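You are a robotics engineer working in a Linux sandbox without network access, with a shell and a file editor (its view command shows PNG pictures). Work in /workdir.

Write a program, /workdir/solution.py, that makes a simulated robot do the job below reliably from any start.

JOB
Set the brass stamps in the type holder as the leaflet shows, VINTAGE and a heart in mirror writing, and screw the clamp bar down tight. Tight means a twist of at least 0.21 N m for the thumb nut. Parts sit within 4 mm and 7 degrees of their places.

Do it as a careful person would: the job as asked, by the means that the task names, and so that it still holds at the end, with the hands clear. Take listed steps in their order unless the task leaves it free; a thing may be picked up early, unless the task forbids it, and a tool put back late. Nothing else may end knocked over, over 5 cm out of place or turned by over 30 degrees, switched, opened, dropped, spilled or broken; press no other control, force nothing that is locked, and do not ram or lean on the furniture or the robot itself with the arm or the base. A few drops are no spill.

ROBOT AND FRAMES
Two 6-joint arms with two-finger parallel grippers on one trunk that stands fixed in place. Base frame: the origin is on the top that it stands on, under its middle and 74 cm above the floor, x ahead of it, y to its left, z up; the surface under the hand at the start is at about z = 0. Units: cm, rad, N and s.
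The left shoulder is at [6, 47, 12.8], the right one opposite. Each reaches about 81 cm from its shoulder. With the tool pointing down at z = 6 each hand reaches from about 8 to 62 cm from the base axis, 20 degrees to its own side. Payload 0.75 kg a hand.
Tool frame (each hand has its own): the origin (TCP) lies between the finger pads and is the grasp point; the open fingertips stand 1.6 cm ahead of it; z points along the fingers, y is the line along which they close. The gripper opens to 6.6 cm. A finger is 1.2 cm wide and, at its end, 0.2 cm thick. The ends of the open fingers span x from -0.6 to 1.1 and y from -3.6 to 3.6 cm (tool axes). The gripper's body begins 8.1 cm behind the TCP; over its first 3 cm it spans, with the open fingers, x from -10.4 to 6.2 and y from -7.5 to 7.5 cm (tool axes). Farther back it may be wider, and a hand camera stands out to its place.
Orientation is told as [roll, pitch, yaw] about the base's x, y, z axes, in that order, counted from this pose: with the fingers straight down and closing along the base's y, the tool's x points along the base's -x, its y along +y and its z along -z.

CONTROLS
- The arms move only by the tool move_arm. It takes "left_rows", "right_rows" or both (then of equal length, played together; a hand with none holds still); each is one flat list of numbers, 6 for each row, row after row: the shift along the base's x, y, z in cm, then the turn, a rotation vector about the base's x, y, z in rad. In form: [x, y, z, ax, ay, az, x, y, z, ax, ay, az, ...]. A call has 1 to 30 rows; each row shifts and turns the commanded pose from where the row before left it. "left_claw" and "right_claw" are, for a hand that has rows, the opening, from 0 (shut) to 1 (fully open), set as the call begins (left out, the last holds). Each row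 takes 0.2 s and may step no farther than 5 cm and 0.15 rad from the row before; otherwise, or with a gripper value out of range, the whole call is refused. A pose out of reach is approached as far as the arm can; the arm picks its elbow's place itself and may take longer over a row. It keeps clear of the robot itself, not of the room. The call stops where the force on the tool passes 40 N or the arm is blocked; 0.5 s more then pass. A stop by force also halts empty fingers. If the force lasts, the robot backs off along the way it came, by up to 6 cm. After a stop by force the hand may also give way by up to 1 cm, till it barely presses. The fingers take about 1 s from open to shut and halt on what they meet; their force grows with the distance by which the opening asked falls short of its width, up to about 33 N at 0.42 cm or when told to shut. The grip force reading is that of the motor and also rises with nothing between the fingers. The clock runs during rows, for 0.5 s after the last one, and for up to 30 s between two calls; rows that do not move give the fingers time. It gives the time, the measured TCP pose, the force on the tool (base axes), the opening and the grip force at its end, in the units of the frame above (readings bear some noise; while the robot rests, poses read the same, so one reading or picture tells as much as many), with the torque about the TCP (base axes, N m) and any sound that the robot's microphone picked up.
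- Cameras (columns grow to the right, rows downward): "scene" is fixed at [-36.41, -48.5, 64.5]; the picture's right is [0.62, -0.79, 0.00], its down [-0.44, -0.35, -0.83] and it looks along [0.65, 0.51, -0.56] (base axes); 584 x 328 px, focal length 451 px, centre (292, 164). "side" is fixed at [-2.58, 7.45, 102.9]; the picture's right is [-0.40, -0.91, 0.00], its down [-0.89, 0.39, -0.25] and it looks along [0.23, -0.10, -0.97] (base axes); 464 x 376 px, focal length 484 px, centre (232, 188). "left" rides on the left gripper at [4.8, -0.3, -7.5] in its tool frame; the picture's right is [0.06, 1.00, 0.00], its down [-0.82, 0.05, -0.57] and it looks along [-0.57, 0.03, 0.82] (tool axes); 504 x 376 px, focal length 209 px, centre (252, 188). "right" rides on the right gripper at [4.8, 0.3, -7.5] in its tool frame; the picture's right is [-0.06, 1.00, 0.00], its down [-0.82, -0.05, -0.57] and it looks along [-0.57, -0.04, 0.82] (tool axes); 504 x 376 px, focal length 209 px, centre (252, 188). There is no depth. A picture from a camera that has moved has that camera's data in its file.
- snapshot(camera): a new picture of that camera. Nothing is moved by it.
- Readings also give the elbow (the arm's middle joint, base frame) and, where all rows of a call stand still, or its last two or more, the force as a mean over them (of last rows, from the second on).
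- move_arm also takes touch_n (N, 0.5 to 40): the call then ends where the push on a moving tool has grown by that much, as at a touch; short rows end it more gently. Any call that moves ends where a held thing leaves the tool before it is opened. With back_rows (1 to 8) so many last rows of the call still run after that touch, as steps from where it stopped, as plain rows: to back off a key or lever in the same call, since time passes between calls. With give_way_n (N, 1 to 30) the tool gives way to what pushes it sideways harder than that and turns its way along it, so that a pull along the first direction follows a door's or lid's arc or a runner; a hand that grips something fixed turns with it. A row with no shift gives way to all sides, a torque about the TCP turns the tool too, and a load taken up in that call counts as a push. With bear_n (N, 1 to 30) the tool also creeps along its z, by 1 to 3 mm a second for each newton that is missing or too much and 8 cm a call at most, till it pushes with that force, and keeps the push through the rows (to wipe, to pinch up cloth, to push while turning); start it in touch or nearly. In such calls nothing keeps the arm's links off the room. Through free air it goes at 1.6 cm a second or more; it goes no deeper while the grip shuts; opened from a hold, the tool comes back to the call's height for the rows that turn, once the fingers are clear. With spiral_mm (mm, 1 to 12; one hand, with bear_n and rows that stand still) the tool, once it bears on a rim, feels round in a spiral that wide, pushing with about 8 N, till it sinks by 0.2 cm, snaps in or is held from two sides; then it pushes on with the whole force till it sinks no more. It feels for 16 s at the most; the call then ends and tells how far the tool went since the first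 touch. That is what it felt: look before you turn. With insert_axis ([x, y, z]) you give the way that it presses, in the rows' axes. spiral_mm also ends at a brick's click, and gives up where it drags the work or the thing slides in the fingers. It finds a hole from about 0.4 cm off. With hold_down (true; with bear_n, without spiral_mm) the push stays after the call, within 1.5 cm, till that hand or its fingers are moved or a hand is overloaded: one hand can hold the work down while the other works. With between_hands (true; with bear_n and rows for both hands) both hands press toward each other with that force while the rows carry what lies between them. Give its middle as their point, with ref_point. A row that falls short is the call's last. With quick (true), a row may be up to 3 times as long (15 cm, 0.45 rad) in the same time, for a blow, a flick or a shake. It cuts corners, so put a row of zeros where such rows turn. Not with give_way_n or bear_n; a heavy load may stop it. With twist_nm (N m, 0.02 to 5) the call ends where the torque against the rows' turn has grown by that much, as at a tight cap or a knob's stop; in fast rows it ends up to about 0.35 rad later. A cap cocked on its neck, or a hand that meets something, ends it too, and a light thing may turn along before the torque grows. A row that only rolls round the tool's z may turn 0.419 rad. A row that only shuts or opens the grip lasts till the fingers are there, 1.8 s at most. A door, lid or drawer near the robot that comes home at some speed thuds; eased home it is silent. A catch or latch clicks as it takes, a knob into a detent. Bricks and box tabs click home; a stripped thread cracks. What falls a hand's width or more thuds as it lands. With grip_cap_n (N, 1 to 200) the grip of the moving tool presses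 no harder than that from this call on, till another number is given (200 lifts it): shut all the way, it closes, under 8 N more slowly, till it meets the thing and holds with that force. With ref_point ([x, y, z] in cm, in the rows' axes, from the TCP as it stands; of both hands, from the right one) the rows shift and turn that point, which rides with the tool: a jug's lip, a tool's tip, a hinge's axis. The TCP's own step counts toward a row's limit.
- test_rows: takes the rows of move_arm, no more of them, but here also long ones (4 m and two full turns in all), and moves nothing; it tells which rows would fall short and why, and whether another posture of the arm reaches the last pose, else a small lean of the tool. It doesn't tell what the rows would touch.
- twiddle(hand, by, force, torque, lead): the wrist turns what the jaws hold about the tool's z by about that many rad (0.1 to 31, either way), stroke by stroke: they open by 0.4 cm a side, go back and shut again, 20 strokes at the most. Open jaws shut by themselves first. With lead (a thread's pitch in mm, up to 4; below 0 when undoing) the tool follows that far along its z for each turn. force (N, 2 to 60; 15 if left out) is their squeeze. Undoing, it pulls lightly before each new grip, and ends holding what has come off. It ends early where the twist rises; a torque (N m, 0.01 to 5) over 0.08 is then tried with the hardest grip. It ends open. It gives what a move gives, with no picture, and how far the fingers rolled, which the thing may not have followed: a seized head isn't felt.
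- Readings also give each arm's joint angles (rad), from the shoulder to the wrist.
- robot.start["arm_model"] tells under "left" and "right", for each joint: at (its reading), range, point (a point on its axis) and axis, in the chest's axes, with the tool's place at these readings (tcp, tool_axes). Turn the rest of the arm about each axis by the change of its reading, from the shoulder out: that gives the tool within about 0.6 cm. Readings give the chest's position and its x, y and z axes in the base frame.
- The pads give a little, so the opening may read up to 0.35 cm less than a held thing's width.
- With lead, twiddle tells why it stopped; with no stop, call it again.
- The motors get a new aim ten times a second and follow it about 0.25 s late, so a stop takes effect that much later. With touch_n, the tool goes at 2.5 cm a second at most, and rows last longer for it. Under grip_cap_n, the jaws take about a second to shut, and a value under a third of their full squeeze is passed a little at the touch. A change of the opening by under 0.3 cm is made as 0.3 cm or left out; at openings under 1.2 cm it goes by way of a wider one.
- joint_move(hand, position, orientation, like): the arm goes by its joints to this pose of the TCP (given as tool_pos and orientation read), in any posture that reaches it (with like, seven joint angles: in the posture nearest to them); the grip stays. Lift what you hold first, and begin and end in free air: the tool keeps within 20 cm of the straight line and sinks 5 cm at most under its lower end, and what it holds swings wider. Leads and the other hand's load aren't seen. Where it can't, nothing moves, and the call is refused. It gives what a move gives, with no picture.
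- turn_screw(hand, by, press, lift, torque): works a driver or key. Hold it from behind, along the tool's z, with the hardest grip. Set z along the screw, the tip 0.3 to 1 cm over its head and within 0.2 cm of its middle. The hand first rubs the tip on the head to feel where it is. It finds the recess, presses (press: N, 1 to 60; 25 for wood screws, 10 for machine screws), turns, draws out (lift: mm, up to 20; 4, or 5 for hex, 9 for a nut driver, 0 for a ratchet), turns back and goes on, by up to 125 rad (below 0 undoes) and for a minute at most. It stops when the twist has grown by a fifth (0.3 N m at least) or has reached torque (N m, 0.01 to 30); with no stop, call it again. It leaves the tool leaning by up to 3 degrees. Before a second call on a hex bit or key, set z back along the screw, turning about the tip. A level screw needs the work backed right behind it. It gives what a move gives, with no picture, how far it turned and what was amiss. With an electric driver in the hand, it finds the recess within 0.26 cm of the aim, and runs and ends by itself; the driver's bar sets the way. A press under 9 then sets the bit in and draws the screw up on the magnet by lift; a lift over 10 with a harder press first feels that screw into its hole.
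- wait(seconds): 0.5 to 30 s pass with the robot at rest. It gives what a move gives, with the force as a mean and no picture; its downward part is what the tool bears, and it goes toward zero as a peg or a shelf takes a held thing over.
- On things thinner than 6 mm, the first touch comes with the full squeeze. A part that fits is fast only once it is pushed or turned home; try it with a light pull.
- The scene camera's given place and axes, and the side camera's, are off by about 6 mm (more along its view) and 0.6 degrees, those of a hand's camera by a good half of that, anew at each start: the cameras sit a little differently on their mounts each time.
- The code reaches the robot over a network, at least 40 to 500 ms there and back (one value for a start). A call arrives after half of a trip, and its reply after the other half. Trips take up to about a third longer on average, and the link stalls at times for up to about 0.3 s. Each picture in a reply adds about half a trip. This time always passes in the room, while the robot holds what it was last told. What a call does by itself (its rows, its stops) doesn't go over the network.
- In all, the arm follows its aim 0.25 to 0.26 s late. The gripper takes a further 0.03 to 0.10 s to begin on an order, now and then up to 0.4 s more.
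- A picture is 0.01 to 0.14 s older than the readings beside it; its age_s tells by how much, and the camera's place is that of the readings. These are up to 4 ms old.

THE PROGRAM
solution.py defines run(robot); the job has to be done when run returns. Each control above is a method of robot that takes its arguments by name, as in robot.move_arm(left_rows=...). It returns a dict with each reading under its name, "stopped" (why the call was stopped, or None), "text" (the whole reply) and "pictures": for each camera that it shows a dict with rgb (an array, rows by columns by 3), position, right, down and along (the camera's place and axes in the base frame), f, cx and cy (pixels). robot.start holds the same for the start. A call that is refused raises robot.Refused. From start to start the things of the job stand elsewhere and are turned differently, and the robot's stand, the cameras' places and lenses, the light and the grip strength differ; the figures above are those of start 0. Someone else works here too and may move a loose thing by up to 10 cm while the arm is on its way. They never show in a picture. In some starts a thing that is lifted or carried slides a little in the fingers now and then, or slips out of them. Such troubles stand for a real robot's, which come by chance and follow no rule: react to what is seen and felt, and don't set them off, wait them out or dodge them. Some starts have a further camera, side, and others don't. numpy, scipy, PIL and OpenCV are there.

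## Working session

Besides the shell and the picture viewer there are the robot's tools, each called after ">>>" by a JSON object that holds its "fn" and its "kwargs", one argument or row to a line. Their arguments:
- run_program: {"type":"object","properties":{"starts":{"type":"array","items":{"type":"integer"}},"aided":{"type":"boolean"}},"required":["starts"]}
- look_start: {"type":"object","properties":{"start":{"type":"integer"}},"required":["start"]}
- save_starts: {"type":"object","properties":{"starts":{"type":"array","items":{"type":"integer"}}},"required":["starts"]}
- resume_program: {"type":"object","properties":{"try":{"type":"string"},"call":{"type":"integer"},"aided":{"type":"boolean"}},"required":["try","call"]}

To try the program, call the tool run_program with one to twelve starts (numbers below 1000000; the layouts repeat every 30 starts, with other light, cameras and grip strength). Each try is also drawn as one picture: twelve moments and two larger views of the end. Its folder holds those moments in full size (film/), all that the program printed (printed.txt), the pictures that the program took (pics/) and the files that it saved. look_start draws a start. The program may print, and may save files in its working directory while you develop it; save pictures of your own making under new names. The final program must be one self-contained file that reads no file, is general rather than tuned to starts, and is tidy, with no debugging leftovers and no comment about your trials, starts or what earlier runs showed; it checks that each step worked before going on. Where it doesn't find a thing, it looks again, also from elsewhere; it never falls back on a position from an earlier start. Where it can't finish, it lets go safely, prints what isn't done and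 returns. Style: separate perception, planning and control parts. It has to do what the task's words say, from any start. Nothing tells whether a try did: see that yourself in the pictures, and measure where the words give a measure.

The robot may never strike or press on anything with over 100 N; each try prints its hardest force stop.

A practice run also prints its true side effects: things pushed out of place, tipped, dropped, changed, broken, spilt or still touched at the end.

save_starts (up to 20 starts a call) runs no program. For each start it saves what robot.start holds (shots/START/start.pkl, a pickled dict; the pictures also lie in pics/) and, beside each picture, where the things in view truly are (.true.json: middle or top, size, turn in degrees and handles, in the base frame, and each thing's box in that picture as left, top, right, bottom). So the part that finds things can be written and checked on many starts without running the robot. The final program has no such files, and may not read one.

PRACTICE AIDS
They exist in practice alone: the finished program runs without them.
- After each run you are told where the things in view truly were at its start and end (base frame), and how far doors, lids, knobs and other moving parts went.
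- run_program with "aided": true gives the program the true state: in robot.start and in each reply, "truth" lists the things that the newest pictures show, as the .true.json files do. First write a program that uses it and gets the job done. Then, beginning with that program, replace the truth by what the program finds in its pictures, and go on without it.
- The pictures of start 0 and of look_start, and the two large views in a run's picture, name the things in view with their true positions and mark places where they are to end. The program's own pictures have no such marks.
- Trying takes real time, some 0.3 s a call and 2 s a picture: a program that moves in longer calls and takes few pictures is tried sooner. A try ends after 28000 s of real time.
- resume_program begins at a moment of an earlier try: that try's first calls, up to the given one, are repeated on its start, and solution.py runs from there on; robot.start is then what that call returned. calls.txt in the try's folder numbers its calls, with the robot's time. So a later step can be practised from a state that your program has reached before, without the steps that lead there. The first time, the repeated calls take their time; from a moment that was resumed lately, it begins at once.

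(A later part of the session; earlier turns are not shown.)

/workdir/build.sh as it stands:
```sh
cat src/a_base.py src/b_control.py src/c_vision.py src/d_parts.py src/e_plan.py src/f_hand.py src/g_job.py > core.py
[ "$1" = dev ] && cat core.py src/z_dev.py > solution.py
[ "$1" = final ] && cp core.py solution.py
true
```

```bash
cd /workdir && cat src/g_job.py src/z_dev.py; cat dev.py replay.py devlog.py devtrace.py show.py
```

```text
# ----------------------------------------------------------------------------------------------
# The job
# ----------------------------------------------------------------------------------------------

# Tool poses (x, y toward the hand's own side, z, pitch, yaw) from which a hand sees its half of the table.
SURVEY = [(16, 32, 18, 0, 0), (26, 34, 18, 0, 0), (28, 32, 18, -0.35, 0), (30, 32, 18, -0.65, 0),
          (30, 10, 18, -0.65, 0), (28, 12, 18, -0.35, 0), (25, 8, 18, 0, 0), (16, 11, 18, 0, 0),
          (24, 6, 15, 0, -1.5), (26, 20, 15, -0.3, -1.5), (24, 24, 15, 0, 1.5), (26, 8, 15, -0.2, 1.5)]
SURVEY_SHIFTS = [(0, 0, 0), (-1, 4, -2), (0, -4, -1)]
MOST_SETBACKS, MOST_MOVES = 14, 70
TIGHT, TWIST_AIM, TWIST_NOISE = 0.21, 0.30, 0.03


class Job:
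    def __init__(self, robot):
        self.scene = Scene()
        self.hands = {side: Hand(robot, side, self.scene) for side in SIDE}
        self.hand, self.surveys, self.close_looks, self.moves = None, 0, 0, 0
        self.spot = None
        self.turned, self.tight = 0.0, False

    # Looking

    def use(self, side):
        """One hand works at a time, and the other waits at its side of the table."""
        if self.hand not in (None, self.hands[side]):
            self.hand.travel(self.hand.home)
        self.hand = self.hands[side]
        return self.hand

    def calibrate(self):
        for hand in self.hands.values():
            hand.move(hand.home)
        for side, hand in self.hands.items():
            hand.move(tool_pose((32, 46 * SIDE[side], 10), 0, 0.35))
            views = []
            for opening in (FULL_OPENING, 3.6, 1.5):
                hand.grip(opening)
                views.append(hand.picture())
            self.scene.registration.mounts[side] = find_mount(side, views)
            hand.move(hand.home, opening=FULL_OPENING)

    def survey(self):
        """Look over the whole table, each time from somewhat other poses."""
        shift, views = SURVEY_SHIFTS[self.surveys % len(SURVEY_SHIFTS)], []
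        self.surveys += 1
        for side in SIDE:
            hand = self.use(side)
            for x, y, z, pitch, yaw in SURVEY:
                tool = tool_pose(np.add((x, y, z), shift) * (1, SIDE[side], 1), 0, pitch, yaw * SIDE[side])
                hand.travel(tool, None if hand.load else FULL_OPENING)
                views.append(hand.look())
        if not self.scene.register(views):
            raise Trouble('the board, the holder or the leaflet was not found')
        self.scene.recheck(views)
        self.scene.identify(views)

    def close_views(self, point, count):
        """Pictures of a point from several sides, each time from somewhat other ones."""
        self.close_looks += 1
        side, poses = look_poses(point, obstacles(self.scene), count, self.hand.side, self.close_looks % (math.pi / 2))
        hand, views = self.use(side), []
        for tool in poses:
            hand.travel(tool, FULL_OPENING)
            views.append(hand.look())
            self.scene.track(views[-1])
        if views:
            hand.lift()
        return views

    def inspect(self, point):
        """Look at a place from several sides, and find out what lies there."""
        views = self.close_views(point, 4)
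        if views:
            self.scene.recheck(views, point)
            self.scene.identify(views, point, close=True)

    def missing(self):
        return [name for name in ORDER if name not in self.scene.parts]

    def take_stock(self):
        """Find all the parts: first where the work was last, then all over the table."""
        spot, self.spot = self.spot, None
        if spot is not None and not self.scene.held:
            self.inspect(spot)
            if not self.missing():
                return
        holding = self.hand if self.scene.held else None
        self.survey()
        if holding:
            self.put_aside(self.use(holding.side))
        for spot in list(self.scene.unknown):
            if any(np.linalg.norm(spot - other) < 1.5 for other in self.scene.unknown):
                self.inspect(spot)
        if self.missing():
            raise Trouble('not found: ' + ', '.join(self.missing()))

    def look_in_hand(self, hand):
        """Take a picture with a load. Returns whether it shows the holder in its place."""
        in_place = self.scene.track(hand.look())
        if not hand.load.in_sight or abs(hand.arm.width - hand.load.grasp.width) > 0.6:
            raise Trouble(f'{hand.load.name} has slipped in the fingers')
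        return in_place

    def check(self, hand, name, frame, strict=False):
        """See that a part just let go has come to rest at this pose; if not, find out where it is."""
        self.scene.parts[name] = frame
        view = hand.look()
        self.scene.track(view)
        if not (is_upright(frame) and self.scene.confirm(name, [view], strict)):
            del self.scene.parts[name]
            self.inspect(frame[:3, 3])
        if name not in self.scene.parts:
            self.spot = None
            raise Trouble(f'{name} is not where it was put')

    # Moving parts

    def pick(self, hand, name, move):
        scene = self.scene
        scene.parts[name], self.spot = move.frame, move.frame[:3, 3]
        hand.travel(hovering(move.frame @ move.grasp.tool), move.opening)
        for tolerance in (0.3, 0.12):
            view = hand.look()
            scene.track(view)
            if not scene.confirm(name, [view]):
                del scene.parts[name]
                raise Trouble(f'{name} is not where it was')
            tool = scene.parts[name] @ move.grasp.tool
            hand.settle(backed_off(tool, 2.6), tolerance)
        frame = scene.parts.pop(name)
        hand.move(tool, pace=1.5, free=False)
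        if difference(hand.tool, tool)[:3] @ tool[:3, 2] > 0.5:
            raise Trouble(f'the fingers met something on the way to {name}')
        hand.settle(tool, 0.1)
        hand.grip(0)
        if abs(hand.arm.width - move.grasp.width + 0.1) > 0.25:
            raise Trouble(f'{name} was not gripped as planned')
        hand.take_up(Load(name, inverse(hand.tool) @ frame, move.grasp))
        hand.lift()

    def put_down(self, hand, target):
        name, level = hand.load.name, target[2, 3] - height_of(hand.load.name, target)

        def tool(height):
            return shifted(target, height * Z) @ inverse(hand.load.frame)

        hand.travel(hovering(tool(0)))
        self.spot = target[:3, 3]
        self.look_in_hand(hand)
        hand.move(tool(1.2))
        self.look_in_hand(hand)
        hand.move(tool(0), free=False)
        if (hand.tool - tool(0))[2, 3] > 0.45:
            raise Trouble(f'something lies where {name} was to be put down')
        hand.release(1.2)
        self.check(hand, name, resting(name, target, level), strict=True)

    def put_aside(self, hand):
        load = hand.load
        frame = hand.tool @ load.frame
        held = Move(0.0, hand.side, frame, Grasp(inverse(load.frame), load.grasp.width), None, None)
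        move = Planner(self.scene, load.name).relay(frame, [held], 1)
        if move is None:
            raise Trouble(f'there is no room to put {load.name} down')
        self.put_down(hand, move.target)

    def seat_tool(self, hand, seat, offset):
        """The tool pose that holds the load at an offset from a seat in the holder."""
        return self.scene.holder @ shifted(seat, offset) @ inverse(hand.load.frame)

    def offset_from(self, hand, seat):
        return (inverse(self.scene.holder) @ hand.tool @ hand.load.frame - seat)[:3, 3]

    def look_at_holder(self, hand):
        if not self.look_in_hand(hand):
            raise Trouble('the holder is not where it was')

    def come_over(self, hand, seat):
        hand.travel(hovering(self.seat_tool(hand, seat, 0 * Z)))
        self.spot = (self.scene.holder @ seat)[:3, 3]
        self.look_at_holder(hand)

    def line_up(self, hand, seat, offset):
        """Hold the load exactly at an offset from its seat, by a close look."""
        hand.settle(self.seat_tool(hand, seat, offset), 0.2)
        self.look_at_holder(hand)
        hand.settle(self.seat_tool(hand, seat, offset), 0.06)

    def lower(self, hand, seat, offset):
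        """Lower the load to an offset from its seat. False if it comes to stand on something higher."""
        hand.move(self.seat_tool(hand, seat, offset), free=False)
        return self.offset_from(hand, seat)[2] < offset[2] + 0.4

    def set_stamp(self, hand):
        """Lower a stamp between the rails a little behind its seat, and slide it up to the stamp before."""
        name, behind = hand.load.name, -0.45
        seat = SEATS[name]
        self.come_over(hand, seat)
        hand.move(self.seat_tool(hand, seat, (behind, 0, 2.8)))
        for across in (0, 0, 0.14, -0.14):
            self.line_up(hand, seat, (behind, across, 1.3))
            if self.lower(hand, seat, (behind, across, 0.05)):
                break
        else:
            raise Trouble(f'{name} does not go down between the rails')
        for push in (0.22, 0.4):
            hand.move(self.seat_tool(hand, seat, (push, across, 0.05)), free=False)
            if self.offset_from(hand, seat)[0] < push - 0.12:
                break
        hand.release(1.3)
        self.check(hand, name, self.scene.holder @ seat)

    def set_bar(self, hand):
        """Bring the bar's nose up to the heart just above the stud, then lower its hole over the stud."""
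        seat = SEATS['bar']
        self.come_over(hand, seat)
        above = STUD_TOP - FLOOR + 0.22
        hand.move(self.seat_tool(hand, seat, (-0.35, 0, 3.0)))
        hand.settle(self.seat_tool(hand, seat, (-0.35, 0, above)), 0.15)
        for along, across in ((0, 0), (0, 0), (-0.13, 0), (0.13, 0), (0, 0.13), (0, -0.13)):
            self.line_up(hand, seat, (along, across, above))
            if all(self.lower(hand, seat, (along, across, height)) for height in (1.0, 0.0)):
                break
        else:
            raise Trouble('the bar does not go down over the stud')
        hand.release(1.3)
        self.check(hand, 'bar', self.scene.holder @ seat)

    # The nut

    def nut_height(self):
        """Height of the nut's middle in the holder, as far as it has been turned."""
        return max(STUD_TOP + 0.6 - self.turned * THREAD_PITCH / (2 * math.pi), SEATS['nut'][2, 3])

    def stroke(self, hand, grasp_tool, roll, screwing=True):
        """Roll the wrist about the stud; when screwing, follow the nut down with a light push."""
        start, path = hand.q[5], []
        rolls = np.linspace(start, roll, 2 + int(abs(roll - start) / 0.13))
        for before, after in zip(rolls, rolls[1:]):
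            self.turned += (after - before) * screwing
            height = self.nut_height() - 0.06 * screwing
            path.append(joint_angles(hand.side, nut_tool(hand.side, self.scene.holder, grasp_tool, height, after)))
        hand.follow(path, free=False)

    def set_nut(self, hand):
        """Set the nut level on the stud and give it its first turn."""
        scene, self.turned = self.scene, 0.0
        low, high = screwing_range(hand.side, self.seat_tool(hand, SEATS['nut'], 0 * Z), obstacles(scene))
        tool = nut_tool(hand.side, scene.holder, inverse(hand.load.frame), self.nut_height(), low)
        seat = inverse(scene.holder) @ tool @ hand.load.frame
        self.come_over(hand, seat)
        hand.move(self.seat_tool(hand, seat, 1.4 * Z))
        self.line_up(hand, seat, 0.4 * Z)
        hand.move(self.seat_tool(hand, seat, -0.2 * Z), free=False)
        self.stroke(hand, inverse(hand.load.frame), high - 0.1)
        hand.release(1.1)
        self.check(hand, 'nut', scene.holder @ pose((STUD, 0, self.nut_height())))

    def screw_gently(self, hand, high, idle):
        """Turn the nut in small steps till it is tight or the stroke ends. idle collects torques read while it ran free."""
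        start, twists, tight = hand.q[5], np.zeros(1), False
        while hand.q[5] < high and not tight:
            torque = hand.arm.roll(0.035 if twists[-3:].max() > 0.1 else 0.12)
            twists = np.append(twists, torque - np.median(idle))
            if twists[-3:].max() < 0.1:
                idle.append(torque)
            # A weak grip slips on the nut before the aim is reached.
            tight = np.sum(twists > TWIST_AIM) >= 2 or np.sum(twists > TIGHT + TWIST_NOISE) >= 6
        self.turned += hand.q[5] - start
        return tight

    def tighten(self):
        """Screw the nut down stroke by stroke, feeling for the twist as it nears the bar."""
        scene, grasp = self.scene, setting_grasps('nut')[0]
        seated, boxes = scene.holder @ SEATS['nut'] @ grasp.tool, obstacles(scene, 'nut')
        ranges = {side: screwing_range(side, seated, boxes) for side in SIDE}
        hand = self.use(max(SIDE, key=lambda side: np.ptp(ranges[side]) + 0.5 * (side == self.hand.side)))
        (low, high), idle, self.spot = ranges[hand.side], [], seated[:3, 3]
        hand.travel(hovering(nut_tool(hand.side, scene.holder, grasp.tool, self.nut_height(), low)), 4.0)
        if not scene.track(hand.look()):
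            self.spot = None
            raise Trouble('the holder is not where it was')
        tool = nut_tool(hand.side, scene.holder, grasp.tool, self.nut_height(), low)
        hand.settle(backed_off(tool, 1.6), 0.1)
        hand.settle(tool, 0.07)
        idle += [hand.arm.roll(0.05) for _ in range(3)]
        limit = self.turned + 45
        while not self.tight:
            hand.grip(0)
            if abs(hand.arm.width - 2.85) > 0.3 or self.turned > limit:
                raise Trouble('the nut does not screw down')
            if self.turned < 23:
                self.stroke(hand, grasp.tool, min(high - 0.1, hand.q[5] + 24 - self.turned))
            if self.turned >= 23:
                self.tight = self.screw_gently(hand, high - 0.15, idle)
            if not self.tight:
                hand.grip(4.0)
                self.stroke(hand, grasp.tool, low, screwing=False)
                hand.settle(nut_tool(hand.side, scene.holder, grasp.tool, self.nut_height(), low), 0.07)
        hand.release(1.1)
        scene.parts['nut'] = scene.holder @ SEATS['nut']

    # The whole

    def review(self, names):
        """Look along the holder and make sure that these parts are seated."""
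        views = [view for x in (11, 4, -4) for view in self.close_views(apply(self.scene.holder, (x, 0, 3)), 2)]
        self.spot = None
        for name in names:
            if not self.scene.confirm(name, views, strict=True):
                del self.scene.parts[name]
        if not all(is_seated(self.scene, name) for name in names):
            raise Trouble('not seated: ' + ', '.join(name for name in names if not is_seated(self.scene, name)))

    def move_part(self, name, aside):
        move = Planner(self.scene, name).next_move(aside) or Planner(self.scene, name, least_room=-0.2).next_move(aside)
        if move is None:
            self.spot = self.scene.parts.pop(name)[:3, 3]
            raise Trouble(f'no way was found to grip {name}')
        if name == 'nut':
            self.tight = False
        hand = self.use(move.hand)
        self.pick(hand, name, move)
        if move.target is not None:
            self.put_down(hand, move.target)
        else:
            {'bar': self.set_bar, 'nut': self.set_nut}.get(name, self.set_stamp)(hand)

    def assemble(self):
        while self.moves < MOST_MOVES:
            if self.missing():
                raise Trouble('not found: ' + ', '.join(self.missing()))
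            name, aside = next_part(self.scene)
            if name is None:
                if not self.tight:
                    self.tighten()
                return self.review(ORDER)
            if name == 'bar' and not aside:
                self.review(LINE)
            self.moves += 1
            self.move_part(name, aside)

    def work(self):
        for _ in range(MOST_SETBACKS):
            try:
                if self.hand:
                    self.hand.withdraw()
                else:
                    self.calibrate()
                self.take_stock()
                return self.assemble()
            except Trouble as trouble:
                print('Setback:', trouble)

    def finish(self):
        """Put down what is held, take the hands away and tell how things stand."""
        for hand in self.hands.values():
            for step in (hand.withdraw, lambda: hand.load and self.put_aside(self.use(hand.side)), lambda: hand.travel(hand.home)):
                try:
                    step()
                except Trouble as trouble:
                    print('Setback:', trouble)
        undone = [name + ' is not in its place' for name in ORDER if not is_seated(self.scene, name)]
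        undone += [] if self.tight else ['the nut is not tight']
        print('Not done: ' + '; '.join(undone) if undone else 'Done: the line is set and the clamp is tight.')


def run(robot):
    job = Job(robot)
    try:
        job.work()
    finally:
        job.finish()


_run = run
def run(robot):
    import sys, traceback; sys.path.insert(0, '/workdir')
    from devlog import Logged
    robot = Logged(robot)
    out = open('trace.txt', 'w')
    try:
        import devtrace
        devtrace.install(globals(), robot, out)
        _run(robot)
    except Exception:
        print(traceback.format_exc()[-900:])
    finally:
        robot.dump(); out.close()
"""dev: state of a logged run at a call, using the run's own solution.py; plus drawing helpers"""
import sys, importlib.util, numpy as np, cv2, pickle, os
sys.path.insert(0,'/workdir')
import core, devlog, devtrace
from tools import *
np.set_printoptions(precision=2,suppress=True,linewidth=200)
def events(folder, stop=None):
    """replays with the run's own code; returns list of (call, method, scene copy before, args) for scene methods, cached"""
    import copy
    spec=importlib.util.spec_from_file_location('old',folder+'/solution.py'); old=importlib.util.module_from_spec(spec); spec.loader.exec_module(old)
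    old.print=lambda *a:None
    robot=devlog.Replay(folder,stop); job=old.Job(robot); ev=[]; depth=[0]
    def fresh(o):
        if isinstance(o,list): return [fresh(x) for x in o]
        if type(o).__name__ in('View','Scene','Registration','Load'):
            n=getattr(core,type(o).__name__); r=n.__new__(n); r.__dict__.update({k:(v if k in('rgb','glare') else fresh(v)) for k,v in o.__dict__.items()})
            if hasattr(r,'rgb') and not hasattr(r,'glare'): r.glare=r.rgb[...,0]>248*(job.scene.gains[r.hand][0] if job.scene.gains else 1)
            return r
        return copy.copy(o) if isinstance(o,(dict,np.ndarray)) else o
    def wrap(cls,name):
        f=getattr(cls,name)
        def g(s,*a,**k):
            e=[robot.i,name,fresh(s),fresh(list(a)),k,None]
            if not depth[0]: ev.append(e)
            depth[0]+=1
            try: e[5]=f(s,*a,**k)
            finally: depth[0]-=1
            return e[5]
        setattr(cls,name,g)
    for n in('confirm','track','identify','register','recheck'): wrap(old.Scene,n)
    wrap(old.Load,'follow')
    try: job.work()
    except devlog.End: pass
    return ev, robot
def truth_at(robot,call):
    T={}
    for e in [robot.start]+[l[2] for l in robot.log[:call]]:
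        for t in e.get('truth') or []: T[t['name']]=t
    return T
def overlay(v,c,items,r=40,s=4):
    p0=v.project(np.array(c,float)); M=np.array([[s,0,r*s-s*p0[0]],[0,s,r*s-s*p0[1]]]); im=np.clip(cv2.warpAffine(v.rgb*1.3,M,(2*r*s,2*r*s),flags=cv2.INTER_CUBIC),0,255).astype(np.uint8)
    for E,F,col in items:
        for p in v.project(core.apply(F,E.points[E.visible(core.apply(core.inverse(F),v.camera[:3,3]))])): cv2.circle(im,tuple(((p-p0)*s+r*s).round().astype(int)),1,col,-1)
    return im
P=lambda F:'%s yaw %.0f tilt %.0f'%(F[:3,3],np.degrees(core.yaw_of(F)),np.degrees(core.tilt_of(F)))
"""dev: python replay.py runs/NNN_startS [stop]  (re-runs the current core on the logged replies)"""
import sys; sys.path.insert(0,'/workdir')
import core, devtrace, devlog
def replay(folder, stop=None, out=None, hook=None):
    robot=devlog.Replay(folder, stop); G=vars(core)
    devtrace.install(G, robot, out or open('/workdir/tmp/replay.txt','w'))
    job=core.Job(robot)
    if hook: hook(job, robot)
    try: job.work()
    except devlog.End as e: print('END', e)
    return job, robot
if __name__=='__main__':
    replay(sys.argv[1], int(sys.argv[2]) if len(sys.argv)>2 else None)
"""dev only: logging wrapper + replay"""
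import pickle, time, numpy as np
class Logged:
    def __init__(s,robot):
        s.r=robot; s.start=robot.start; s.Refused=robot.Refused; s.log=[]; s.note=None
    def __getattr__(s,name):
        f=getattr(s.r,name)
        def call(**kw):
            r=f(**kw); e=dict(r)
            if e.get('pictures'): e['pictures']={k:{a:b for a,b in v.items() if a!='rgb'} for k,v in e['pictures'].items()}
            s.log.append((name,kw,e,s.note)); return r
        return call
    def dump(s,extra=None): pickle.dump((s.start,s.log,extra),open('log.pkl','wb'))
def load_log(folder):
    from PIL import Image
    start,log,extra=pickle.load(open(folder+'/log.pkl','rb'))
    import glob,os
    files=sorted((f for f in glob.glob(folder+'/pics/*.png') if not os.path.basename(f).startswith('000')),key=lambda f:int(os.path.basename(f).split('_')[0]))
    it=iter(files)
    for i,(name,kw,e,note) in enumerate(log):
        for k,v in (e.get('pictures') or {}).items():
            f=next(it); assert f.endswith(k+'.png'); v['rgb']=np.array(Image.open(f).convert('RGB')); v['file']=f
    return start,log,extra
class End(BaseException): pass
class Replay:
    Refused=RuntimeError
    def __init__(s,folder,stop=None):
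        s.start,s.log,s.extra=load_log(folder); s.i=0; s.stop=stop
    def __getattr__(s,name):
        def call(**kw):
            if s.i>=len(s.log) or (s.stop and s.i>=s.stop): raise End('end')
            n,k,e,_=s.log[s.i]
            if n!=name: raise End(f'diverged at {s.i+1}: log {n}, asked {name}')
            s.i+=1; return e
        return call
"""dev only: tracing by monkeypatching"""
import numpy as np, time
np.set_printoptions(precision=2, suppress=True, linewidth=200)
TN={**{k:f'letter {k.lower()} stamp' for k in 'VINTAGELH'},'heart':'heart stamp','bar':'blue clamp bar','nut':'thumb nut'}
def install(G, robot, out):
    Job, Hand, Load, Scene, Arm = (G[k] for k in 'Job Hand Load Scene Arm'.split())
    inverse, difference, flat_pose, yaw_of = (G[k] for k in 'inverse difference flat_pose yaw_of'.split())
    count=lambda: robot.i if 'i' in robot.__dict__ else len(robot.log)
    def say(*a): print('%4d'%count(), *a, file=out, flush=True)
    G['print']=lambda *a:(say('!!!!',*a),print('[%d]'%count(),*a))
    def truth():
        T={}
        for e in [robot.start]+[l[2] for l in robot.log[:count()]]:
            for t in e.get('truth') or []: T[t['name']]=t
        return T
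    tp=lambda t:flat_pose(*t['centre'],np.radians(t['yaw']))
    P=lambda F:'%s yaw %.0f tilt %.0f'%(F[:3,3],np.degrees(yaw_of(F)),np.degrees(G['tilt_of'](F)))
    def rel(sc,n):
        s=n+' '+(P(inverse(sc.holder)@sc.parts[n]) if n in sc.parts else 'unknown'); T=truth()
        if TN[n] in T: R=inverse(tp(T['type holder']))@tp(T[TN[n]]); s+=' | true %s z %.2f yaw %.0f tilt %s'%(R[:2,3],T[TN[n]]['centre'][2]-1.12,np.degrees(yaw_of(R)),T[TN[n]]['tilt'])
        return s
    def wrap(cls,name,before=None,after=None):
        f=getattr(cls,name,None)
        if f is None: return
        def g(s,*a,**k):
            if before: before(s,*a,**k)
            r=f(s,*a,**k)
            if after: after(s,r,*a,**k)
            return r
        setattr(cls,name,g)
    stock=lambda sc:'sought %s unknown %s'%(sc.sought,[u[:2].round(0).tolist() for u in sc.unknown])
    def surveyed(s,r): say('survey done: holder',P(s.scene.holder),stock(s.scene))
    wrap(Job,'survey',lambda s:say('survey'),surveyed)
    def inspected(s,r,p):
        say('inspected',p,stock(s.scene))
        for n,F in s.scene.parts.items():
            if np.linalg.norm(F[:3,3]-p)<4: say('     ',P(F),'|',rel(s.scene,n))
    wrap(Job,'inspect',None,inspected)
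    lean=lambda T:round(np.degrees(np.arccos(min(1,-T[2,2]))))
    wrap(Job,'pick',lambda s,h,n,m:say('PICK',n,h.side,P(m.frame),'lean',lean(m.frame@m.grasp.tool),'open %.1f cost %.1f'%(m.opening,m.cost),'->',P(m.target) if m.target is not None else 'seat'),
         lambda s,r,h,n,m:say('   held',h.load.frame[:3,3],'want',inverse(m.grasp.tool)[:3,3],'w',h.arm.width,'f',h.arm.reply[h.side+'_grasp_force']))
    wrap(Job,'check',None,lambda s,r,h,n,F,**k:say('   check',rel(s.scene,n)))
    wrap(Job,'lower',None,lambda s,r,h,seat,o:say('   lower',o,'at',s.offset_from(h,seat),r,'F',h.arm.reply[h.side+'_wrist_force']))
    wrap(Job,'line_up',None,lambda s,r,h,seat,o:say('   lined',s.offset_from(h,seat)-o))
    def releasing(h,gap):
        if h.load: say('   release',P(inverse(h.scene.holder)@h.tool@h.load.frame),'F',h.arm.reply[h.side+'_wrist_force'])
    wrap(Hand,'release',releasing)
    def reviewed(s,r,names):
        for n in names: say('   review',rel(s.scene,n))
    wrap(Job,'review',None,reviewed)
    wrap(Job,'stroke',None,lambda s,r,h,g,roll,screwing=True:screwing and say('   stroke %.1f Tz'%s.turned,h.arm.reply[h.side+'_torque'][2],'w',h.arm.width,(inverse(s.scene.holder)@h.tool)[:3,3],'F',h.arm.reply[h.side+'_wrist_force']))
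    T=[]
    wrap(Arm,'roll',None,lambda s,r,a:T.append(r))
    def gently(s,r,h,high,idle): say('   gently %.1f'%s.turned,r,'idle %.2f'%np.median(idle),np.array(T),(inverse(s.scene.holder)@h.tool)[:3,3]); T.clear()
    wrap(Job,'screw_gently',None,gently)
    fit=G['fit_edges']; last=[]
    def fe(*a):
        r=fit(*a); last.append(r); del last[:-20]; return r
    G['fit_edges']=fe
    old=[]
    def following(s,v): last.clear(); old[:]=[s.frame.copy()]
    wrap(Load,'follow',following,lambda s,r,v:say('      in hand',r,'fit %s sup %.2f'%((difference(old[0],last[0][0])*[1,1,1,57,57,57])[[0,2,4]],last[0][1]),'' if np.abs(difference(old[0],s.frame)/[.15,1,.15,1,.05,1]).max()<1 else 'SLID %s'%(difference(old[0],s.frame)*[1,1,1,57,57,57])[[0,2,4]],'wide %.2f'%max(l[1] for l in last) if len(last)>1 else ''))
    H=[]
    def tracking(s,v): H[:]=[s.holder]
    def tracked(s,r,v):
        d=difference(H[0],s.holder)
        if not r or np.abs(d[:2]).max()>.12: say('      track',r,v.support,d[[0,1,5]])
    wrap(Scene,'track',tracking,tracked)
    C={}
    def confirming(s,n,vs,*a,**k): C[n]=s.parts[n]
    def confirmed(s,r,n,vs,*a,**k):
        d=difference(C[n],s.parts[n])
        if not r or np.abs(d[:2]).max()>.25 or n in('bar','nut'): say('      confirm',n,r,d[[0,1,5]],'%.2f'%last[-1][1] if last else '')
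    wrap(Scene,'confirm',confirming,confirmed)
"""dev: python show.py runs/X call call ... [-z x y size]  -> tmp/a.png of the last picture at or before each call"""
import sys; from tools import *; from devlog import load_log
a=sys.argv[2:]; z=None
if '-z' in a: z=[int(v) for v in a[a.index('-z')+1:]]; a=a[:a.index('-z')]
st,log,_=load_log(sys.argv[1]); ims=[]
for c in map(int,a):
    while not log[c-1][2].get('pictures'): c-=1
    im=list(log[c-1][2]['pictures'].values())[0]['rgb'].copy()
    if z: im=up(im[z[1]-z[2]:z[1]+z[2],z[0]-z[2]:z[0]+z[2]],190/z[2])
    cv2.putText(im,str(c),(5,20),0,.6,(0,255,0),1); ims.append(im)
save('/workdir/tmp/a.png',grid(ims,4 if z else 3))
```

```bash
cd /workdir && sh build.sh dev && df -h . | tail -1 && du -sh runs && ls runs/018_start91
```

```text
/dev/vda        252G  1.9G   80G   3% /
323M	runs
calls.txt
film.png
log.pkl
printed.txt
solution.py
trace.txt
```

>>> {"fn": "run_program", "kwargs": {
  "starts": [91,117,123,130,134,136,137,138],
  "aided": true
}}

```text
start 91: the program ran to its end; ended at 1839 s after 968 calls; force stops 0; side effects: none; picture: runs/019_start91/film.png
truly, at the start (base frame, cm): type holder middle [20.1, 0.5, 2.6], turned -89.0 degrees; letter v stamp middle [33.2, 4.6, 2.3], turned 176.0 degrees; letter i stamp middle [17.6, -26.1, 2.3], turned 155.0 degrees; letter n stamp middle [11.3, -12.9, 2.3], turned -68.0 degrees; letter t stamp middle [36.1, -24.5, 2.3], turned 1.0 degrees; letter a stamp middle [16.0, -32.7, 2.3], turned -62.0 degrees; letter g stamp middle [31.7, -24.8, 2.3], turned -72.0 degrees; letter e stamp middle [13.4, -18.7, 2.3], turned 152.0 degrees; heart stamp middle [33.7, -10.8, 2.3], turned -89.0 degrees; blue clamp bar middle [37.3, 24.6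, 1.4], turned 68.0 degrees; thumb nut middle [29.4, 29.0, 1.3], turned -40.0 degrees; leaflet middle [48.5, -3.0, 13.3], turned -90.0 degrees; letter h stamp middle [31.4, 9.2, 2.3], turned -89.0 degrees; type board middle [23.1, -3.0, 0.6], turned -89.0 degrees; letter l stamp middle [31.8, -14.3, 2.3], turned -93.0 degrees
truly, at the end (base frame, cm): type holder middle [20.1, 0.5, 2.6], turned -89.0 degrees; letter v stamp middle [20.3, -13.5, 3.7], turned -89.0 degrees; letter i stamp middle [20.3, -11.9, 3.7], turned 91.0 degrees; letter n stamp middle [20.3, -10.4, 3.7], turned -89.0 degrees; letter t stamp middle [20.2, -8.6, 3.7], turned -89.0 degrees; letter a stamp middle [20.2, -6.7, 3.7], turned -89.0 degrees; letter g stamp middle [20.2, -4.5, 3.7], turned -89.0 degrees; letter e stamp middle [20.1, -2.6, 3.7], turned -89.0 degrees; heart stamp middle [20.1, -0.5, 3.7], turned -89.0 degrees; blue clamp bar middle [37.3, 24.6, 1.4], turned 69.0 degrees; thumb nut middle [29.4, 29.0, 1.3], turned -40.0 degrees; letter l stamp middle [31.8, -14.3, 2.3], turned -93.0 degrees; leaflet middle [34.9, 84.0, 13.3], turned -90.0 degrees; letter h stamp middle [31.4, 9.2, 2.3], turned -89.0 degrees
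[107] Setback: not found: T
[367] Setback: not seated: I
[416] Setback: not found: I
[466] Setback: not found: I
[516] Setback: not found: I
[566] Setback: not found: I
[616] Setback: not found: I
[666] Setback: not found: I
[716] Setback: not found: I
[766] Setback: not found: I
[816] Setback: not found: I
[866] Setback: not found: I
[916] Setback: not found: I
[966] Setback: not found: I
[968] Not done: I is not in its place; bar is not in its place; nut is not in its place; the nut is not tight

start 117: the program ran to its end; ended at 1308 s after 719 calls; force stops 0; side effects: none; picture: runs/019_start117/film.png
truly, at the start (base frame, cm): type holder middle [17.0, -15.3, 2.6], turned 88.0 degrees; letter v stamp middle [36.3, 3.6, 2.3], turned -176.0 degrees; letter i stamp middle [28.3, -18.5, 2.3], turned -157.0 degrees; letter n stamp middle [38.0, -21.1, 2.3], turned -136.0 degrees; letter t stamp middle [40.6, -4.7, 2.3], turned 47.0 degrees; letter a stamp middle [16.6, 4.4, 2.3], turned 69.0 degrees; letter g stamp middle [33.1, -15.7, 2.3], turned -47.0 degrees; letter e stamp middle [26.9, -25.2, 2.3], turned -84.0 degrees; heart stamp middle [32.5, 22.8, 2.3], turned -64.0 degrees; blue clamp bar middle [34.5, 29.8, 1.6], turned -133.0 degrees; thumb nut middle [28.7, 8.0, 1.7], turned -147.0 degrees; letter h stamp middle [37.5, 14.0, 2.3], turned -90.0 degrees; type board middle [29.0, 2.0, 0.6], turned -90.0 degrees; leaflet middle [54.0, 0.5, 13.3], turned -89.0 degrees; letter l stamp middle [37.5, -9.5, 2.3], turned -94.0 degrees
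truly, at the end (base frame, cm): type holder middle [17.0, -15.3, 2.6], turned 88.0 degrees; letter v stamp middle [36.3, 3.6, 2.3], turned -176.0 degrees; letter i stamp middle [28.3, -18.5, 2.3], turned -157.0 degrees; letter n stamp middle [38.0, -21.1, 2.3], turned -136.0 degrees; letter t stamp middle [40.6, -4.7, 2.3], turned 47.0 degrees; letter a stamp middle [16.6, 4.4, 2.3], turned 69.0 degrees; letter g stamp middle [33.1, -15.7, 2.3], turned -47.0 degrees; letter e stamp middle [26.9, -25.2, 2.3], turned -84.0 degrees; heart stamp middle [32.5, 22.8, 2.3], turned -64.0 degrees; blue clamp bar middle [34.5, 29.8, 1.6], turned -133.0 degrees; thumb nut middle [28.7, 8.0, 1.7], turned -147.0 degrees; letter h stamp middle [37.5, 14.0, 2.3], turned -90.0 degrees; letter l stamp middle [37.5, -9.5, 2.3], turned -94.0 degrees
[67] Setback: the board, the holder or the leaflet was not found
[117] Setback: the board, the holder or the leaflet was not found
[167] Setback: the board, the holder or the leaflet was not found
[217] Setback: the board, the holder or the leaflet was not found
[267] Setback: the board, the holder or the leaflet was not found
[317] Setback: the board, the holder or the leaflet was not found
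[367] Setback: the board, the holder or the leaflet was not found
[417] Setback: the board, the holder or the leaflet was not found
[467] Setback: the board, the holder or the leaflet was not found
[517] Setback: the board, the holder or the leaflet was not found
[567] Setback: the board, the holder or the leaflet was not found
[617] Setback: the board, the holder or the leaflet was not found
[667] Setback: the board, the holder or the leaflet was not found
[717] Setback: the board, the holder or the leaflet was not found
[719] Not done: V is not in its place; I is not in its place; N is not in its place; T is not in its place; A is not in its place; G is not in its place; E is not in its place; heart is not in its place; bar is not in its place; nut is not in its place; the nut is not tight

start 123: the program ran to its end; ended at 936 s after 542 calls; force stops 0; side effects: none; picture: runs/019_start123/film.png
truly, at the start (base frame, cm): type holder middle [26.2, 6.2, 2.6], turned -96.0 degrees; letter v stamp middle [43.1, 11.5, 2.3], turned 122.0 degrees; letter i stamp middle [20.0, -13.7, 2.3], turned -3.0 degrees; letter n stamp middle [39.7, -33.9, 2.3], turned 178.0 degrees; letter t stamp middle [37.6, 12.9, 2.3], turned -12.0 degrees; letter a stamp middle [36.0, 2.1, 2.3], turned 167.0 degrees; letter g stamp middle [41.0, -28.1, 2.3], turned 109.0 degrees; letter e stamp middle [22.8, -23.5, 2.3], turned -113.0 degrees; heart stamp middle [43.5, -2.9, 2.3], turned 107.0 degrees; blue clamp bar middle [43.8, 21.7, 1.6], turned 98.0 degrees; thumb nut middle [35.4, -11.5, 1.7], turned -43.0 degrees; letter l stamp middle [41.5, -19.1, 2.3], turned -94.0 degrees; type board middle [33.0, -7.7, 0.6], turned -90.0 degrees; letter h stamp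 middle [41.4, 4.4, 2.3], turned -90.0 degrees; leaflet middle [58.9, -3.7, 13.3], turned -92.0 degrees
truly, at the end (base frame, cm): type holder middle [26.3, 6.2, 2.6], turned -97.0 degrees; letter v stamp middle [24.6, -7.7, 3.7], turned -97.0 degrees; letter i stamp middle [24.9, -6.2, 3.7], turned -97.0 degrees; letter n stamp middle [25.0, -4.6, 3.7], turned 83.0 degrees; letter t stamp middle [25.3, -2.9, 3.7], turned -97.0 degrees; letter a stamp middle [25.4, -1.0, 3.7], turned -97.0 degrees; letter g stamp middle [25.7, 1.3, 3.7], turned -97.0 degrees; letter e stamp middle [26.0, 3.2, 3.7], turned -97.0 degrees; heart stamp middle [26.1, 5.2, 3.7], turned -97.0 degrees; blue clamp bar middle [26.7, 10.2, 3.0], turned -96.0 degrees; thumb nut middle [26.9, 11.6, 4.1], turned -153.0 degrees; letter l stamp middle [41.5, -19.1, 2.3], turned -94.0 degrees; leaflet middle [44.9, 79.0, 13.3], turned -90.0 degrees; type board middle [33.0, -7.7, 0.6], turned -90.0 degrees
[168] Setback: N is not where it was
[542] Done: the line is set and the clamp is tight.

start 130: the program ran to its end; ended at 810 s after 461 calls; force stops 0; side effects: none; picture: runs/019_start130/film.png
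truly, at the start (base frame, cm): type holder middle [21.0, 0.5, 2.6], turned -90.0 degrees; letter v stamp middle [28.7, 11.9, 2.3], turned -103.0 degrees; letter i stamp middle [11.2, -23.6, 2.3], turned -9.0 degrees; letter n stamp middle [16.1, -19.8, 2.3], turned 89.0 degrees; letter t stamp middle [30.2, -1.8, 2.3], turned 77.0 degrees; letter a stamp middle [13.3, -9.9, 2.3], turned 143.0 degrees; letter g stamp middle [32.0, -20.0, 2.3], turned -94.0 degrees; letter e stamp middle [13.2, 2.4, 2.3], turned 124.0 degrees; heart stamp middle [27.8, -8.9, 2.3], turned -73.0 degrees; blue clamp bar middle [13.2, 10.8, 1.6], turned 63.0 degrees; thumb nut middle [27.6, 26.6, 1.7], turned -31.0 degrees; letter h stamp middle [32.5, 9.0, 2.3], turned -90.0 degrees; letter l stamp middle [32.5, -14.5, 2.3], turned -94.0 degrees; leaflet middle [48.5, -3.0, 13.3], turned -90.0 degrees; type board middle [24.0, -3.0, 0.6], turned -90.0 degrees
truly, at the end (base frame, cm): type holder middle [21.0, 0.5, 2.6], turned -90.0 degrees; letter v stamp middle [21.0, -13.5, 3.7], turned -90.0 degrees; letter i stamp middle [21.0, -11.9, 3.7], turned -90.0 degrees; letter n stamp middle [21.0, -10.4, 3.7], turned -90.0 degrees; letter t stamp middle [21.0, -8.6, 3.7], turned -90.0 degrees; letter a stamp middle [21.0, -6.7, 3.7], turned -90.0 degrees; letter g stamp middle [21.0, -4.5, 3.7], turned -90.0 degrees; letter e stamp middle [21.0, -2.5, 3.7], turned -90.0 degrees; heart stamp middle [21.0, -0.5, 3.7], turned -90.0 degrees; blue clamp bar middle [21.0, 4.5, 3.0], turned -90.0 degrees; thumb nut middle [21.0, 6.0, 4.1], turned -162.0 degrees; letter l stamp middle [32.5, -14.5, 2.3], turned -94.0 degrees; leaflet middle [34.9, 84.0, 13.3], turned -90.0 degrees; letter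 h stamp middle [32.5, 9.0, 2.3], turned -90.0 degrees
[461] Done: the line is set and the clamp is tight.

start 134: the program ran to its end; ended at 907 s after 453 calls; force stops 0; side effects: none; picture: runs/019_start134/film.png
truly, at the start (base frame, cm): type holder middle [21.0, 0.5, 2.6], turned -90.0 degrees; letter v stamp middle [28.3, -18.0, 2.3], turned -149.0 degrees; letter i stamp middle [23.2, -25.5, 2.3], turned -131.0 degrees; letter n stamp middle [20.5, -21.5, 2.3], turned -29.0 degrees; letter t stamp middle [32.5, -19.7, 2.3], turned 141.0 degrees; letter a stamp middle [18.8, -27.1, 2.3], turned -89.0 degrees; letter g stamp middle [28.0, -8.3, 2.3], turned 80.0 degrees; letter e stamp middle [37.3, -32.6, 2.3], turned -33.0 degrees; heart stamp middle [33.6, 0.1, 2.3], turned -108.0 degrees; blue clamp bar middle [12.8, 3.2, 1.6], turned -15.0 degrees; thumb nut middle [16.2, 22.4, 1.7], turned 100.0 degrees; letter h stamp middle [32.5, 9.0, 2.3], turned -90.0 degrees; type board middle [24.0, -3.0, 0.6], turned -90.0 degrees; leaflet middle [49.2, -2.3, 13.3], turned -90.0 degrees; letter l stamp middle [32.5, -14.5, 2.3], turned -94.0 degrees
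truly, at the end (base frame, cm): type holder middle [21.1, 0.4, 2.6], turned -90.0 degrees; letter v stamp middle [21.1, -13.5, 3.7], turned -90.0 degrees; letter i stamp middle [21.0, -11.9, 3.7], turned 90.0 degrees; letter n stamp middle [21.0, -10.4, 3.7], turned 90.0 degrees; letter t stamp middle [21.0, -8.6, 3.7], turned -90.0 degrees; letter a stamp middle [21.0, -6.7, 3.7], turned -90.0 degrees; letter g stamp middle [21.0, -4.5, 3.7], turned -90.0 degrees; letter e stamp middle [21.0, -2.6, 3.7], turned -90.0 degrees; heart stamp middle [21.1, -0.5, 3.7], turned -90.0 degrees; blue clamp bar middle [21.1, 4.6, 3.0], turned -90.0 degrees; thumb nut middle [21.1, 5.9, 4.1], turned 9.0 degrees; letter l stamp middle [32.5, -14.5, 2.3], turned -94.0 degrees; leaflet middle [34.9, 84.0, 13.3], turned -90.0 degrees; letter h stamp middle [32.5, 9.0, 2.3], turned -90.0 degrees
[243] Setback: the right arm was stopped: stopped in row 4 (right hand): the held thing left the tool; the commanded pose is now the measured one
[453] Done: the line is set and the clamp is tight.

start 136: the program ran to its end; ended at 927 s after 563 calls; force stops 0; side effects: none; picture: runs/019_start136/film.png
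truly, at the start (base frame, cm): type holder middle [31.0, 0.5, 2.6], turned -90.0 degrees; letter v stamp middle [46.1, -7.2, 2.3], turned -107.0 degrees; letter i stamp middle [22.4, -25.2, 2.3], turned -139.0 degrees; letter n stamp middle [29.7, -19.0, 2.3], turned 70.0 degrees; letter t stamp middle [41.9, -0.5, 2.3], turned -13.0 degrees; letter a stamp middle [44.4, -30.3, 2.3], turned 31.0 degrees; letter g stamp middle [38.2, -18.5, 2.3], turned -62.0 degrees; letter e stamp middle [24.8, -4.3, 2.3], turned 26.0 degrees; heart stamp middle [41.4, 18.9, 2.3], turned 148.0 degrees; blue clamp bar middle [23.1, 9.4, 1.6], turned -123.0 degrees; thumb nut middle [31.9, 21.3, 1.7], turned 51.0 degrees; letter l stamp middle [42.5, -14.5, 2.3], turned -94.0 degrees; letter h stamp middle [42.5, 9.0, 2.3], turned -90.0 degrees; type board middle [34.0, -3.0, 0.6], turned -90.0 degrees; leaflet middle [59.0, -1.1, 13.3], turned -91.0 degrees
truly, at the end (base frame, cm): type holder middle [31.0, 0.4, 2.6], turned -90.0 degrees; letter v stamp middle [31.0, -13.5, 3.7], turned -90.0 degrees; letter i stamp middle [30.9, -11.9, 3.7], turned 90.0 degrees; letter n stamp middle [31.0, -10.4, 3.7], turned -90.0 degrees; letter t stamp middle [30.9, -8.6, 3.7], turned -90.0 degrees; letter a stamp middle [31.0, -6.7, 3.7], turned -90.0 degrees; letter g stamp middle [31.0, -4.5, 3.7], turned -90.0 degrees; letter e stamp middle [31.0, -2.6, 3.7], turned -90.0 degrees; heart stamp middle [31.0, -0.5, 3.7], turned -90.0 degrees; blue clamp bar middle [31.0, 4.5, 3.0], turned -90.0 degrees; thumb nut middle [31.0, 5.9, 4.1], turned -55.0 degrees; letter l stamp middle [42.5, -14.5, 2.3], turned -94.0 degrees; letter h stamp middle [42.5, 9.0, 2.3], turned -90.0 degrees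; leaflet middle [44.9, 84.0, 13.3], turned -90.0 degrees
[105] Setback: not found: bar
[563] Done: the line is set and the clamp is tight.

start 137: the program ran to its end; ended at 940 s after 453 calls; force stops 0; side effects: none; picture: runs/019_start137/film.png
truly, at the start (base frame, cm): type holder middle [18.6, 6.3, 2.6], turned -88.0 degrees; letter v stamp middle [28.8, 8.0, 2.3], turned -94.0 degrees; letter i stamp middle [35.4, -27.3, 2.3], turned 147.0 degrees; letter n stamp middle [15.5, -13.8, 2.3], turned -87.0 degrees; letter t stamp middle [36.2, -8.0, 2.3], turned 6.0 degrees; letter a stamp middle [27.1, -4.6, 2.3], turned 142.0 degrees; letter g stamp middle [32.6, -18.5, 2.3], turned 79.0 degrees; letter e stamp middle [11.8, -1.7, 2.3], turned -180.0 degrees; heart stamp middle [36.1, 7.1, 2.3], turned -21.0 degrees; blue clamp bar middle [26.0, 32.7, 1.6], turned 173.0 degrees; thumb nut middle [32.1, 26.0, 1.7], turned -46.0 degrees; letter h stamp middle [32.5, 14.0, 2.3], turned -90.0 degrees; letter l stamp middle [32.5, -9.5, 2.3], turned -94.0 degrees; leaflet middle [49.1, 0.0, 13.3], turned -91.0 degrees; type board middle [24.0, 2.0, 0.6], turned -90.0 degrees
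truly, at the end (base frame, cm): type holder middle [18.6, 6.3, 2.6], turned -88.0 degrees; letter v stamp middle [19.2, -7.7, 3.7], turned -88.0 degrees; letter i stamp middle [19.1, -6.1, 3.7], turned 92.0 degrees; letter n stamp middle [19.0, -4.6, 3.7], turned 92.0 degrees; letter t stamp middle [18.9, -2.8, 3.7], turned -88.0 degrees; letter a stamp middle [18.9, -0.9, 3.7], turned -88.0 degrees; letter g stamp middle [18.8, 1.3, 3.7], turned -88.0 degrees; letter e stamp middle [18.7, 3.3, 3.7], turned -88.0 degrees; heart stamp middle [18.7, 5.3, 3.7], turned -88.0 degrees; blue clamp bar middle [18.5, 10.3, 3.0], turned -88.0 degrees; thumb nut middle [18.4, 11.8, 4.1], turned -180.0 degrees; letter h stamp middle [32.5, 14.0, 2.3], turned -90.0 degrees; letter l stamp middle [32.5, -9.5, 2.3], turned -94.0 degrees
[453] Done: the line is set and the clamp is tight.

start 138: the program ran to its end; ended at 925 s after 517 calls; force stops 0; side effects: none; picture: runs/019_start138/film.png
truly, at the start (base frame, cm): type holder middle [25.0, 1.3, 2.6], turned -119.0 degrees; letter v stamp middle [39.0, 4.8, 2.3], turned 21.0 degrees; letter i stamp middle [22.2, -19.9, 2.3], turned 16.0 degrees; letter n stamp middle [30.9, -27.2, 2.3], turned 168.0 degrees; letter t stamp middle [43.8, 3.1, 2.3], turned -174.0 degrees; letter a stamp middle [41.4, -27.0, 2.3], turned -63.0 degrees; letter g stamp middle [43.1, -19.0, 2.3], turned 118.0 degrees; letter e stamp middle [36.7, -20.7, 2.3], turned -78.0 degrees; heart stamp middle [38.3, -3.1, 2.3], turned 80.0 degrees; blue clamp bar middle [30.5, 31.9, 1.6], turned 42.0 degrees; thumb nut middle [31.5, 24.4, 1.7], turned -117.0 degrees; letter h stamp middle [39.7, 14.6, 2.3], turned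 -90.0 degrees; type board middle [31.2, 2.7, 0.6], turned -90.0 degrees; letter l stamp middle [39.6, -8.9, 2.3], turned -95.0 degrees; leaflet middle [57.4, 2.1, 13.3], turned -90.0 degrees
truly, at the end (base frame, cm): type holder middle [25.0, 1.3, 2.6], turned -119.0 degrees; letter v stamp middle [18.3, -11.0, 3.7], turned -119.0 degrees; letter i stamp middle [19.1, -9.6, 3.7], turned 61.0 degrees; letter n stamp middle [19.8, -8.2, 3.7], turned -119.0 degrees; letter t stamp middle [20.6, -6.7, 3.7], turned -119.0 degrees; letter a stamp middle [21.5, -5.0, 3.7], turned -119.0 degrees; letter g stamp middle [22.6, -3.0, 3.7], turned -119.0 degrees; letter e stamp middle [23.6, -1.3, 3.7], turned -119.0 degrees; heart stamp middle [24.5, 0.4, 3.7], turned -119.0 degrees; blue clamp bar middle [26.9, 4.9, 3.0], turned -119.0 degrees; thumb nut middle [27.6, 6.1, 4.1], turned 117.0 degrees; letter h stamp middle [39.7, 14.6, 2.3], turned -90.0 degrees; letter l stamp middle [39.6, -8.9, 2.3], turned -95.0 degrees
[229] Setback: the right arm was stopped: stopped in row 4 (right hand): the held thing left the tool; the commanded pose is now the measured one
[517] Done: the line is set and the clamp is tight.
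```

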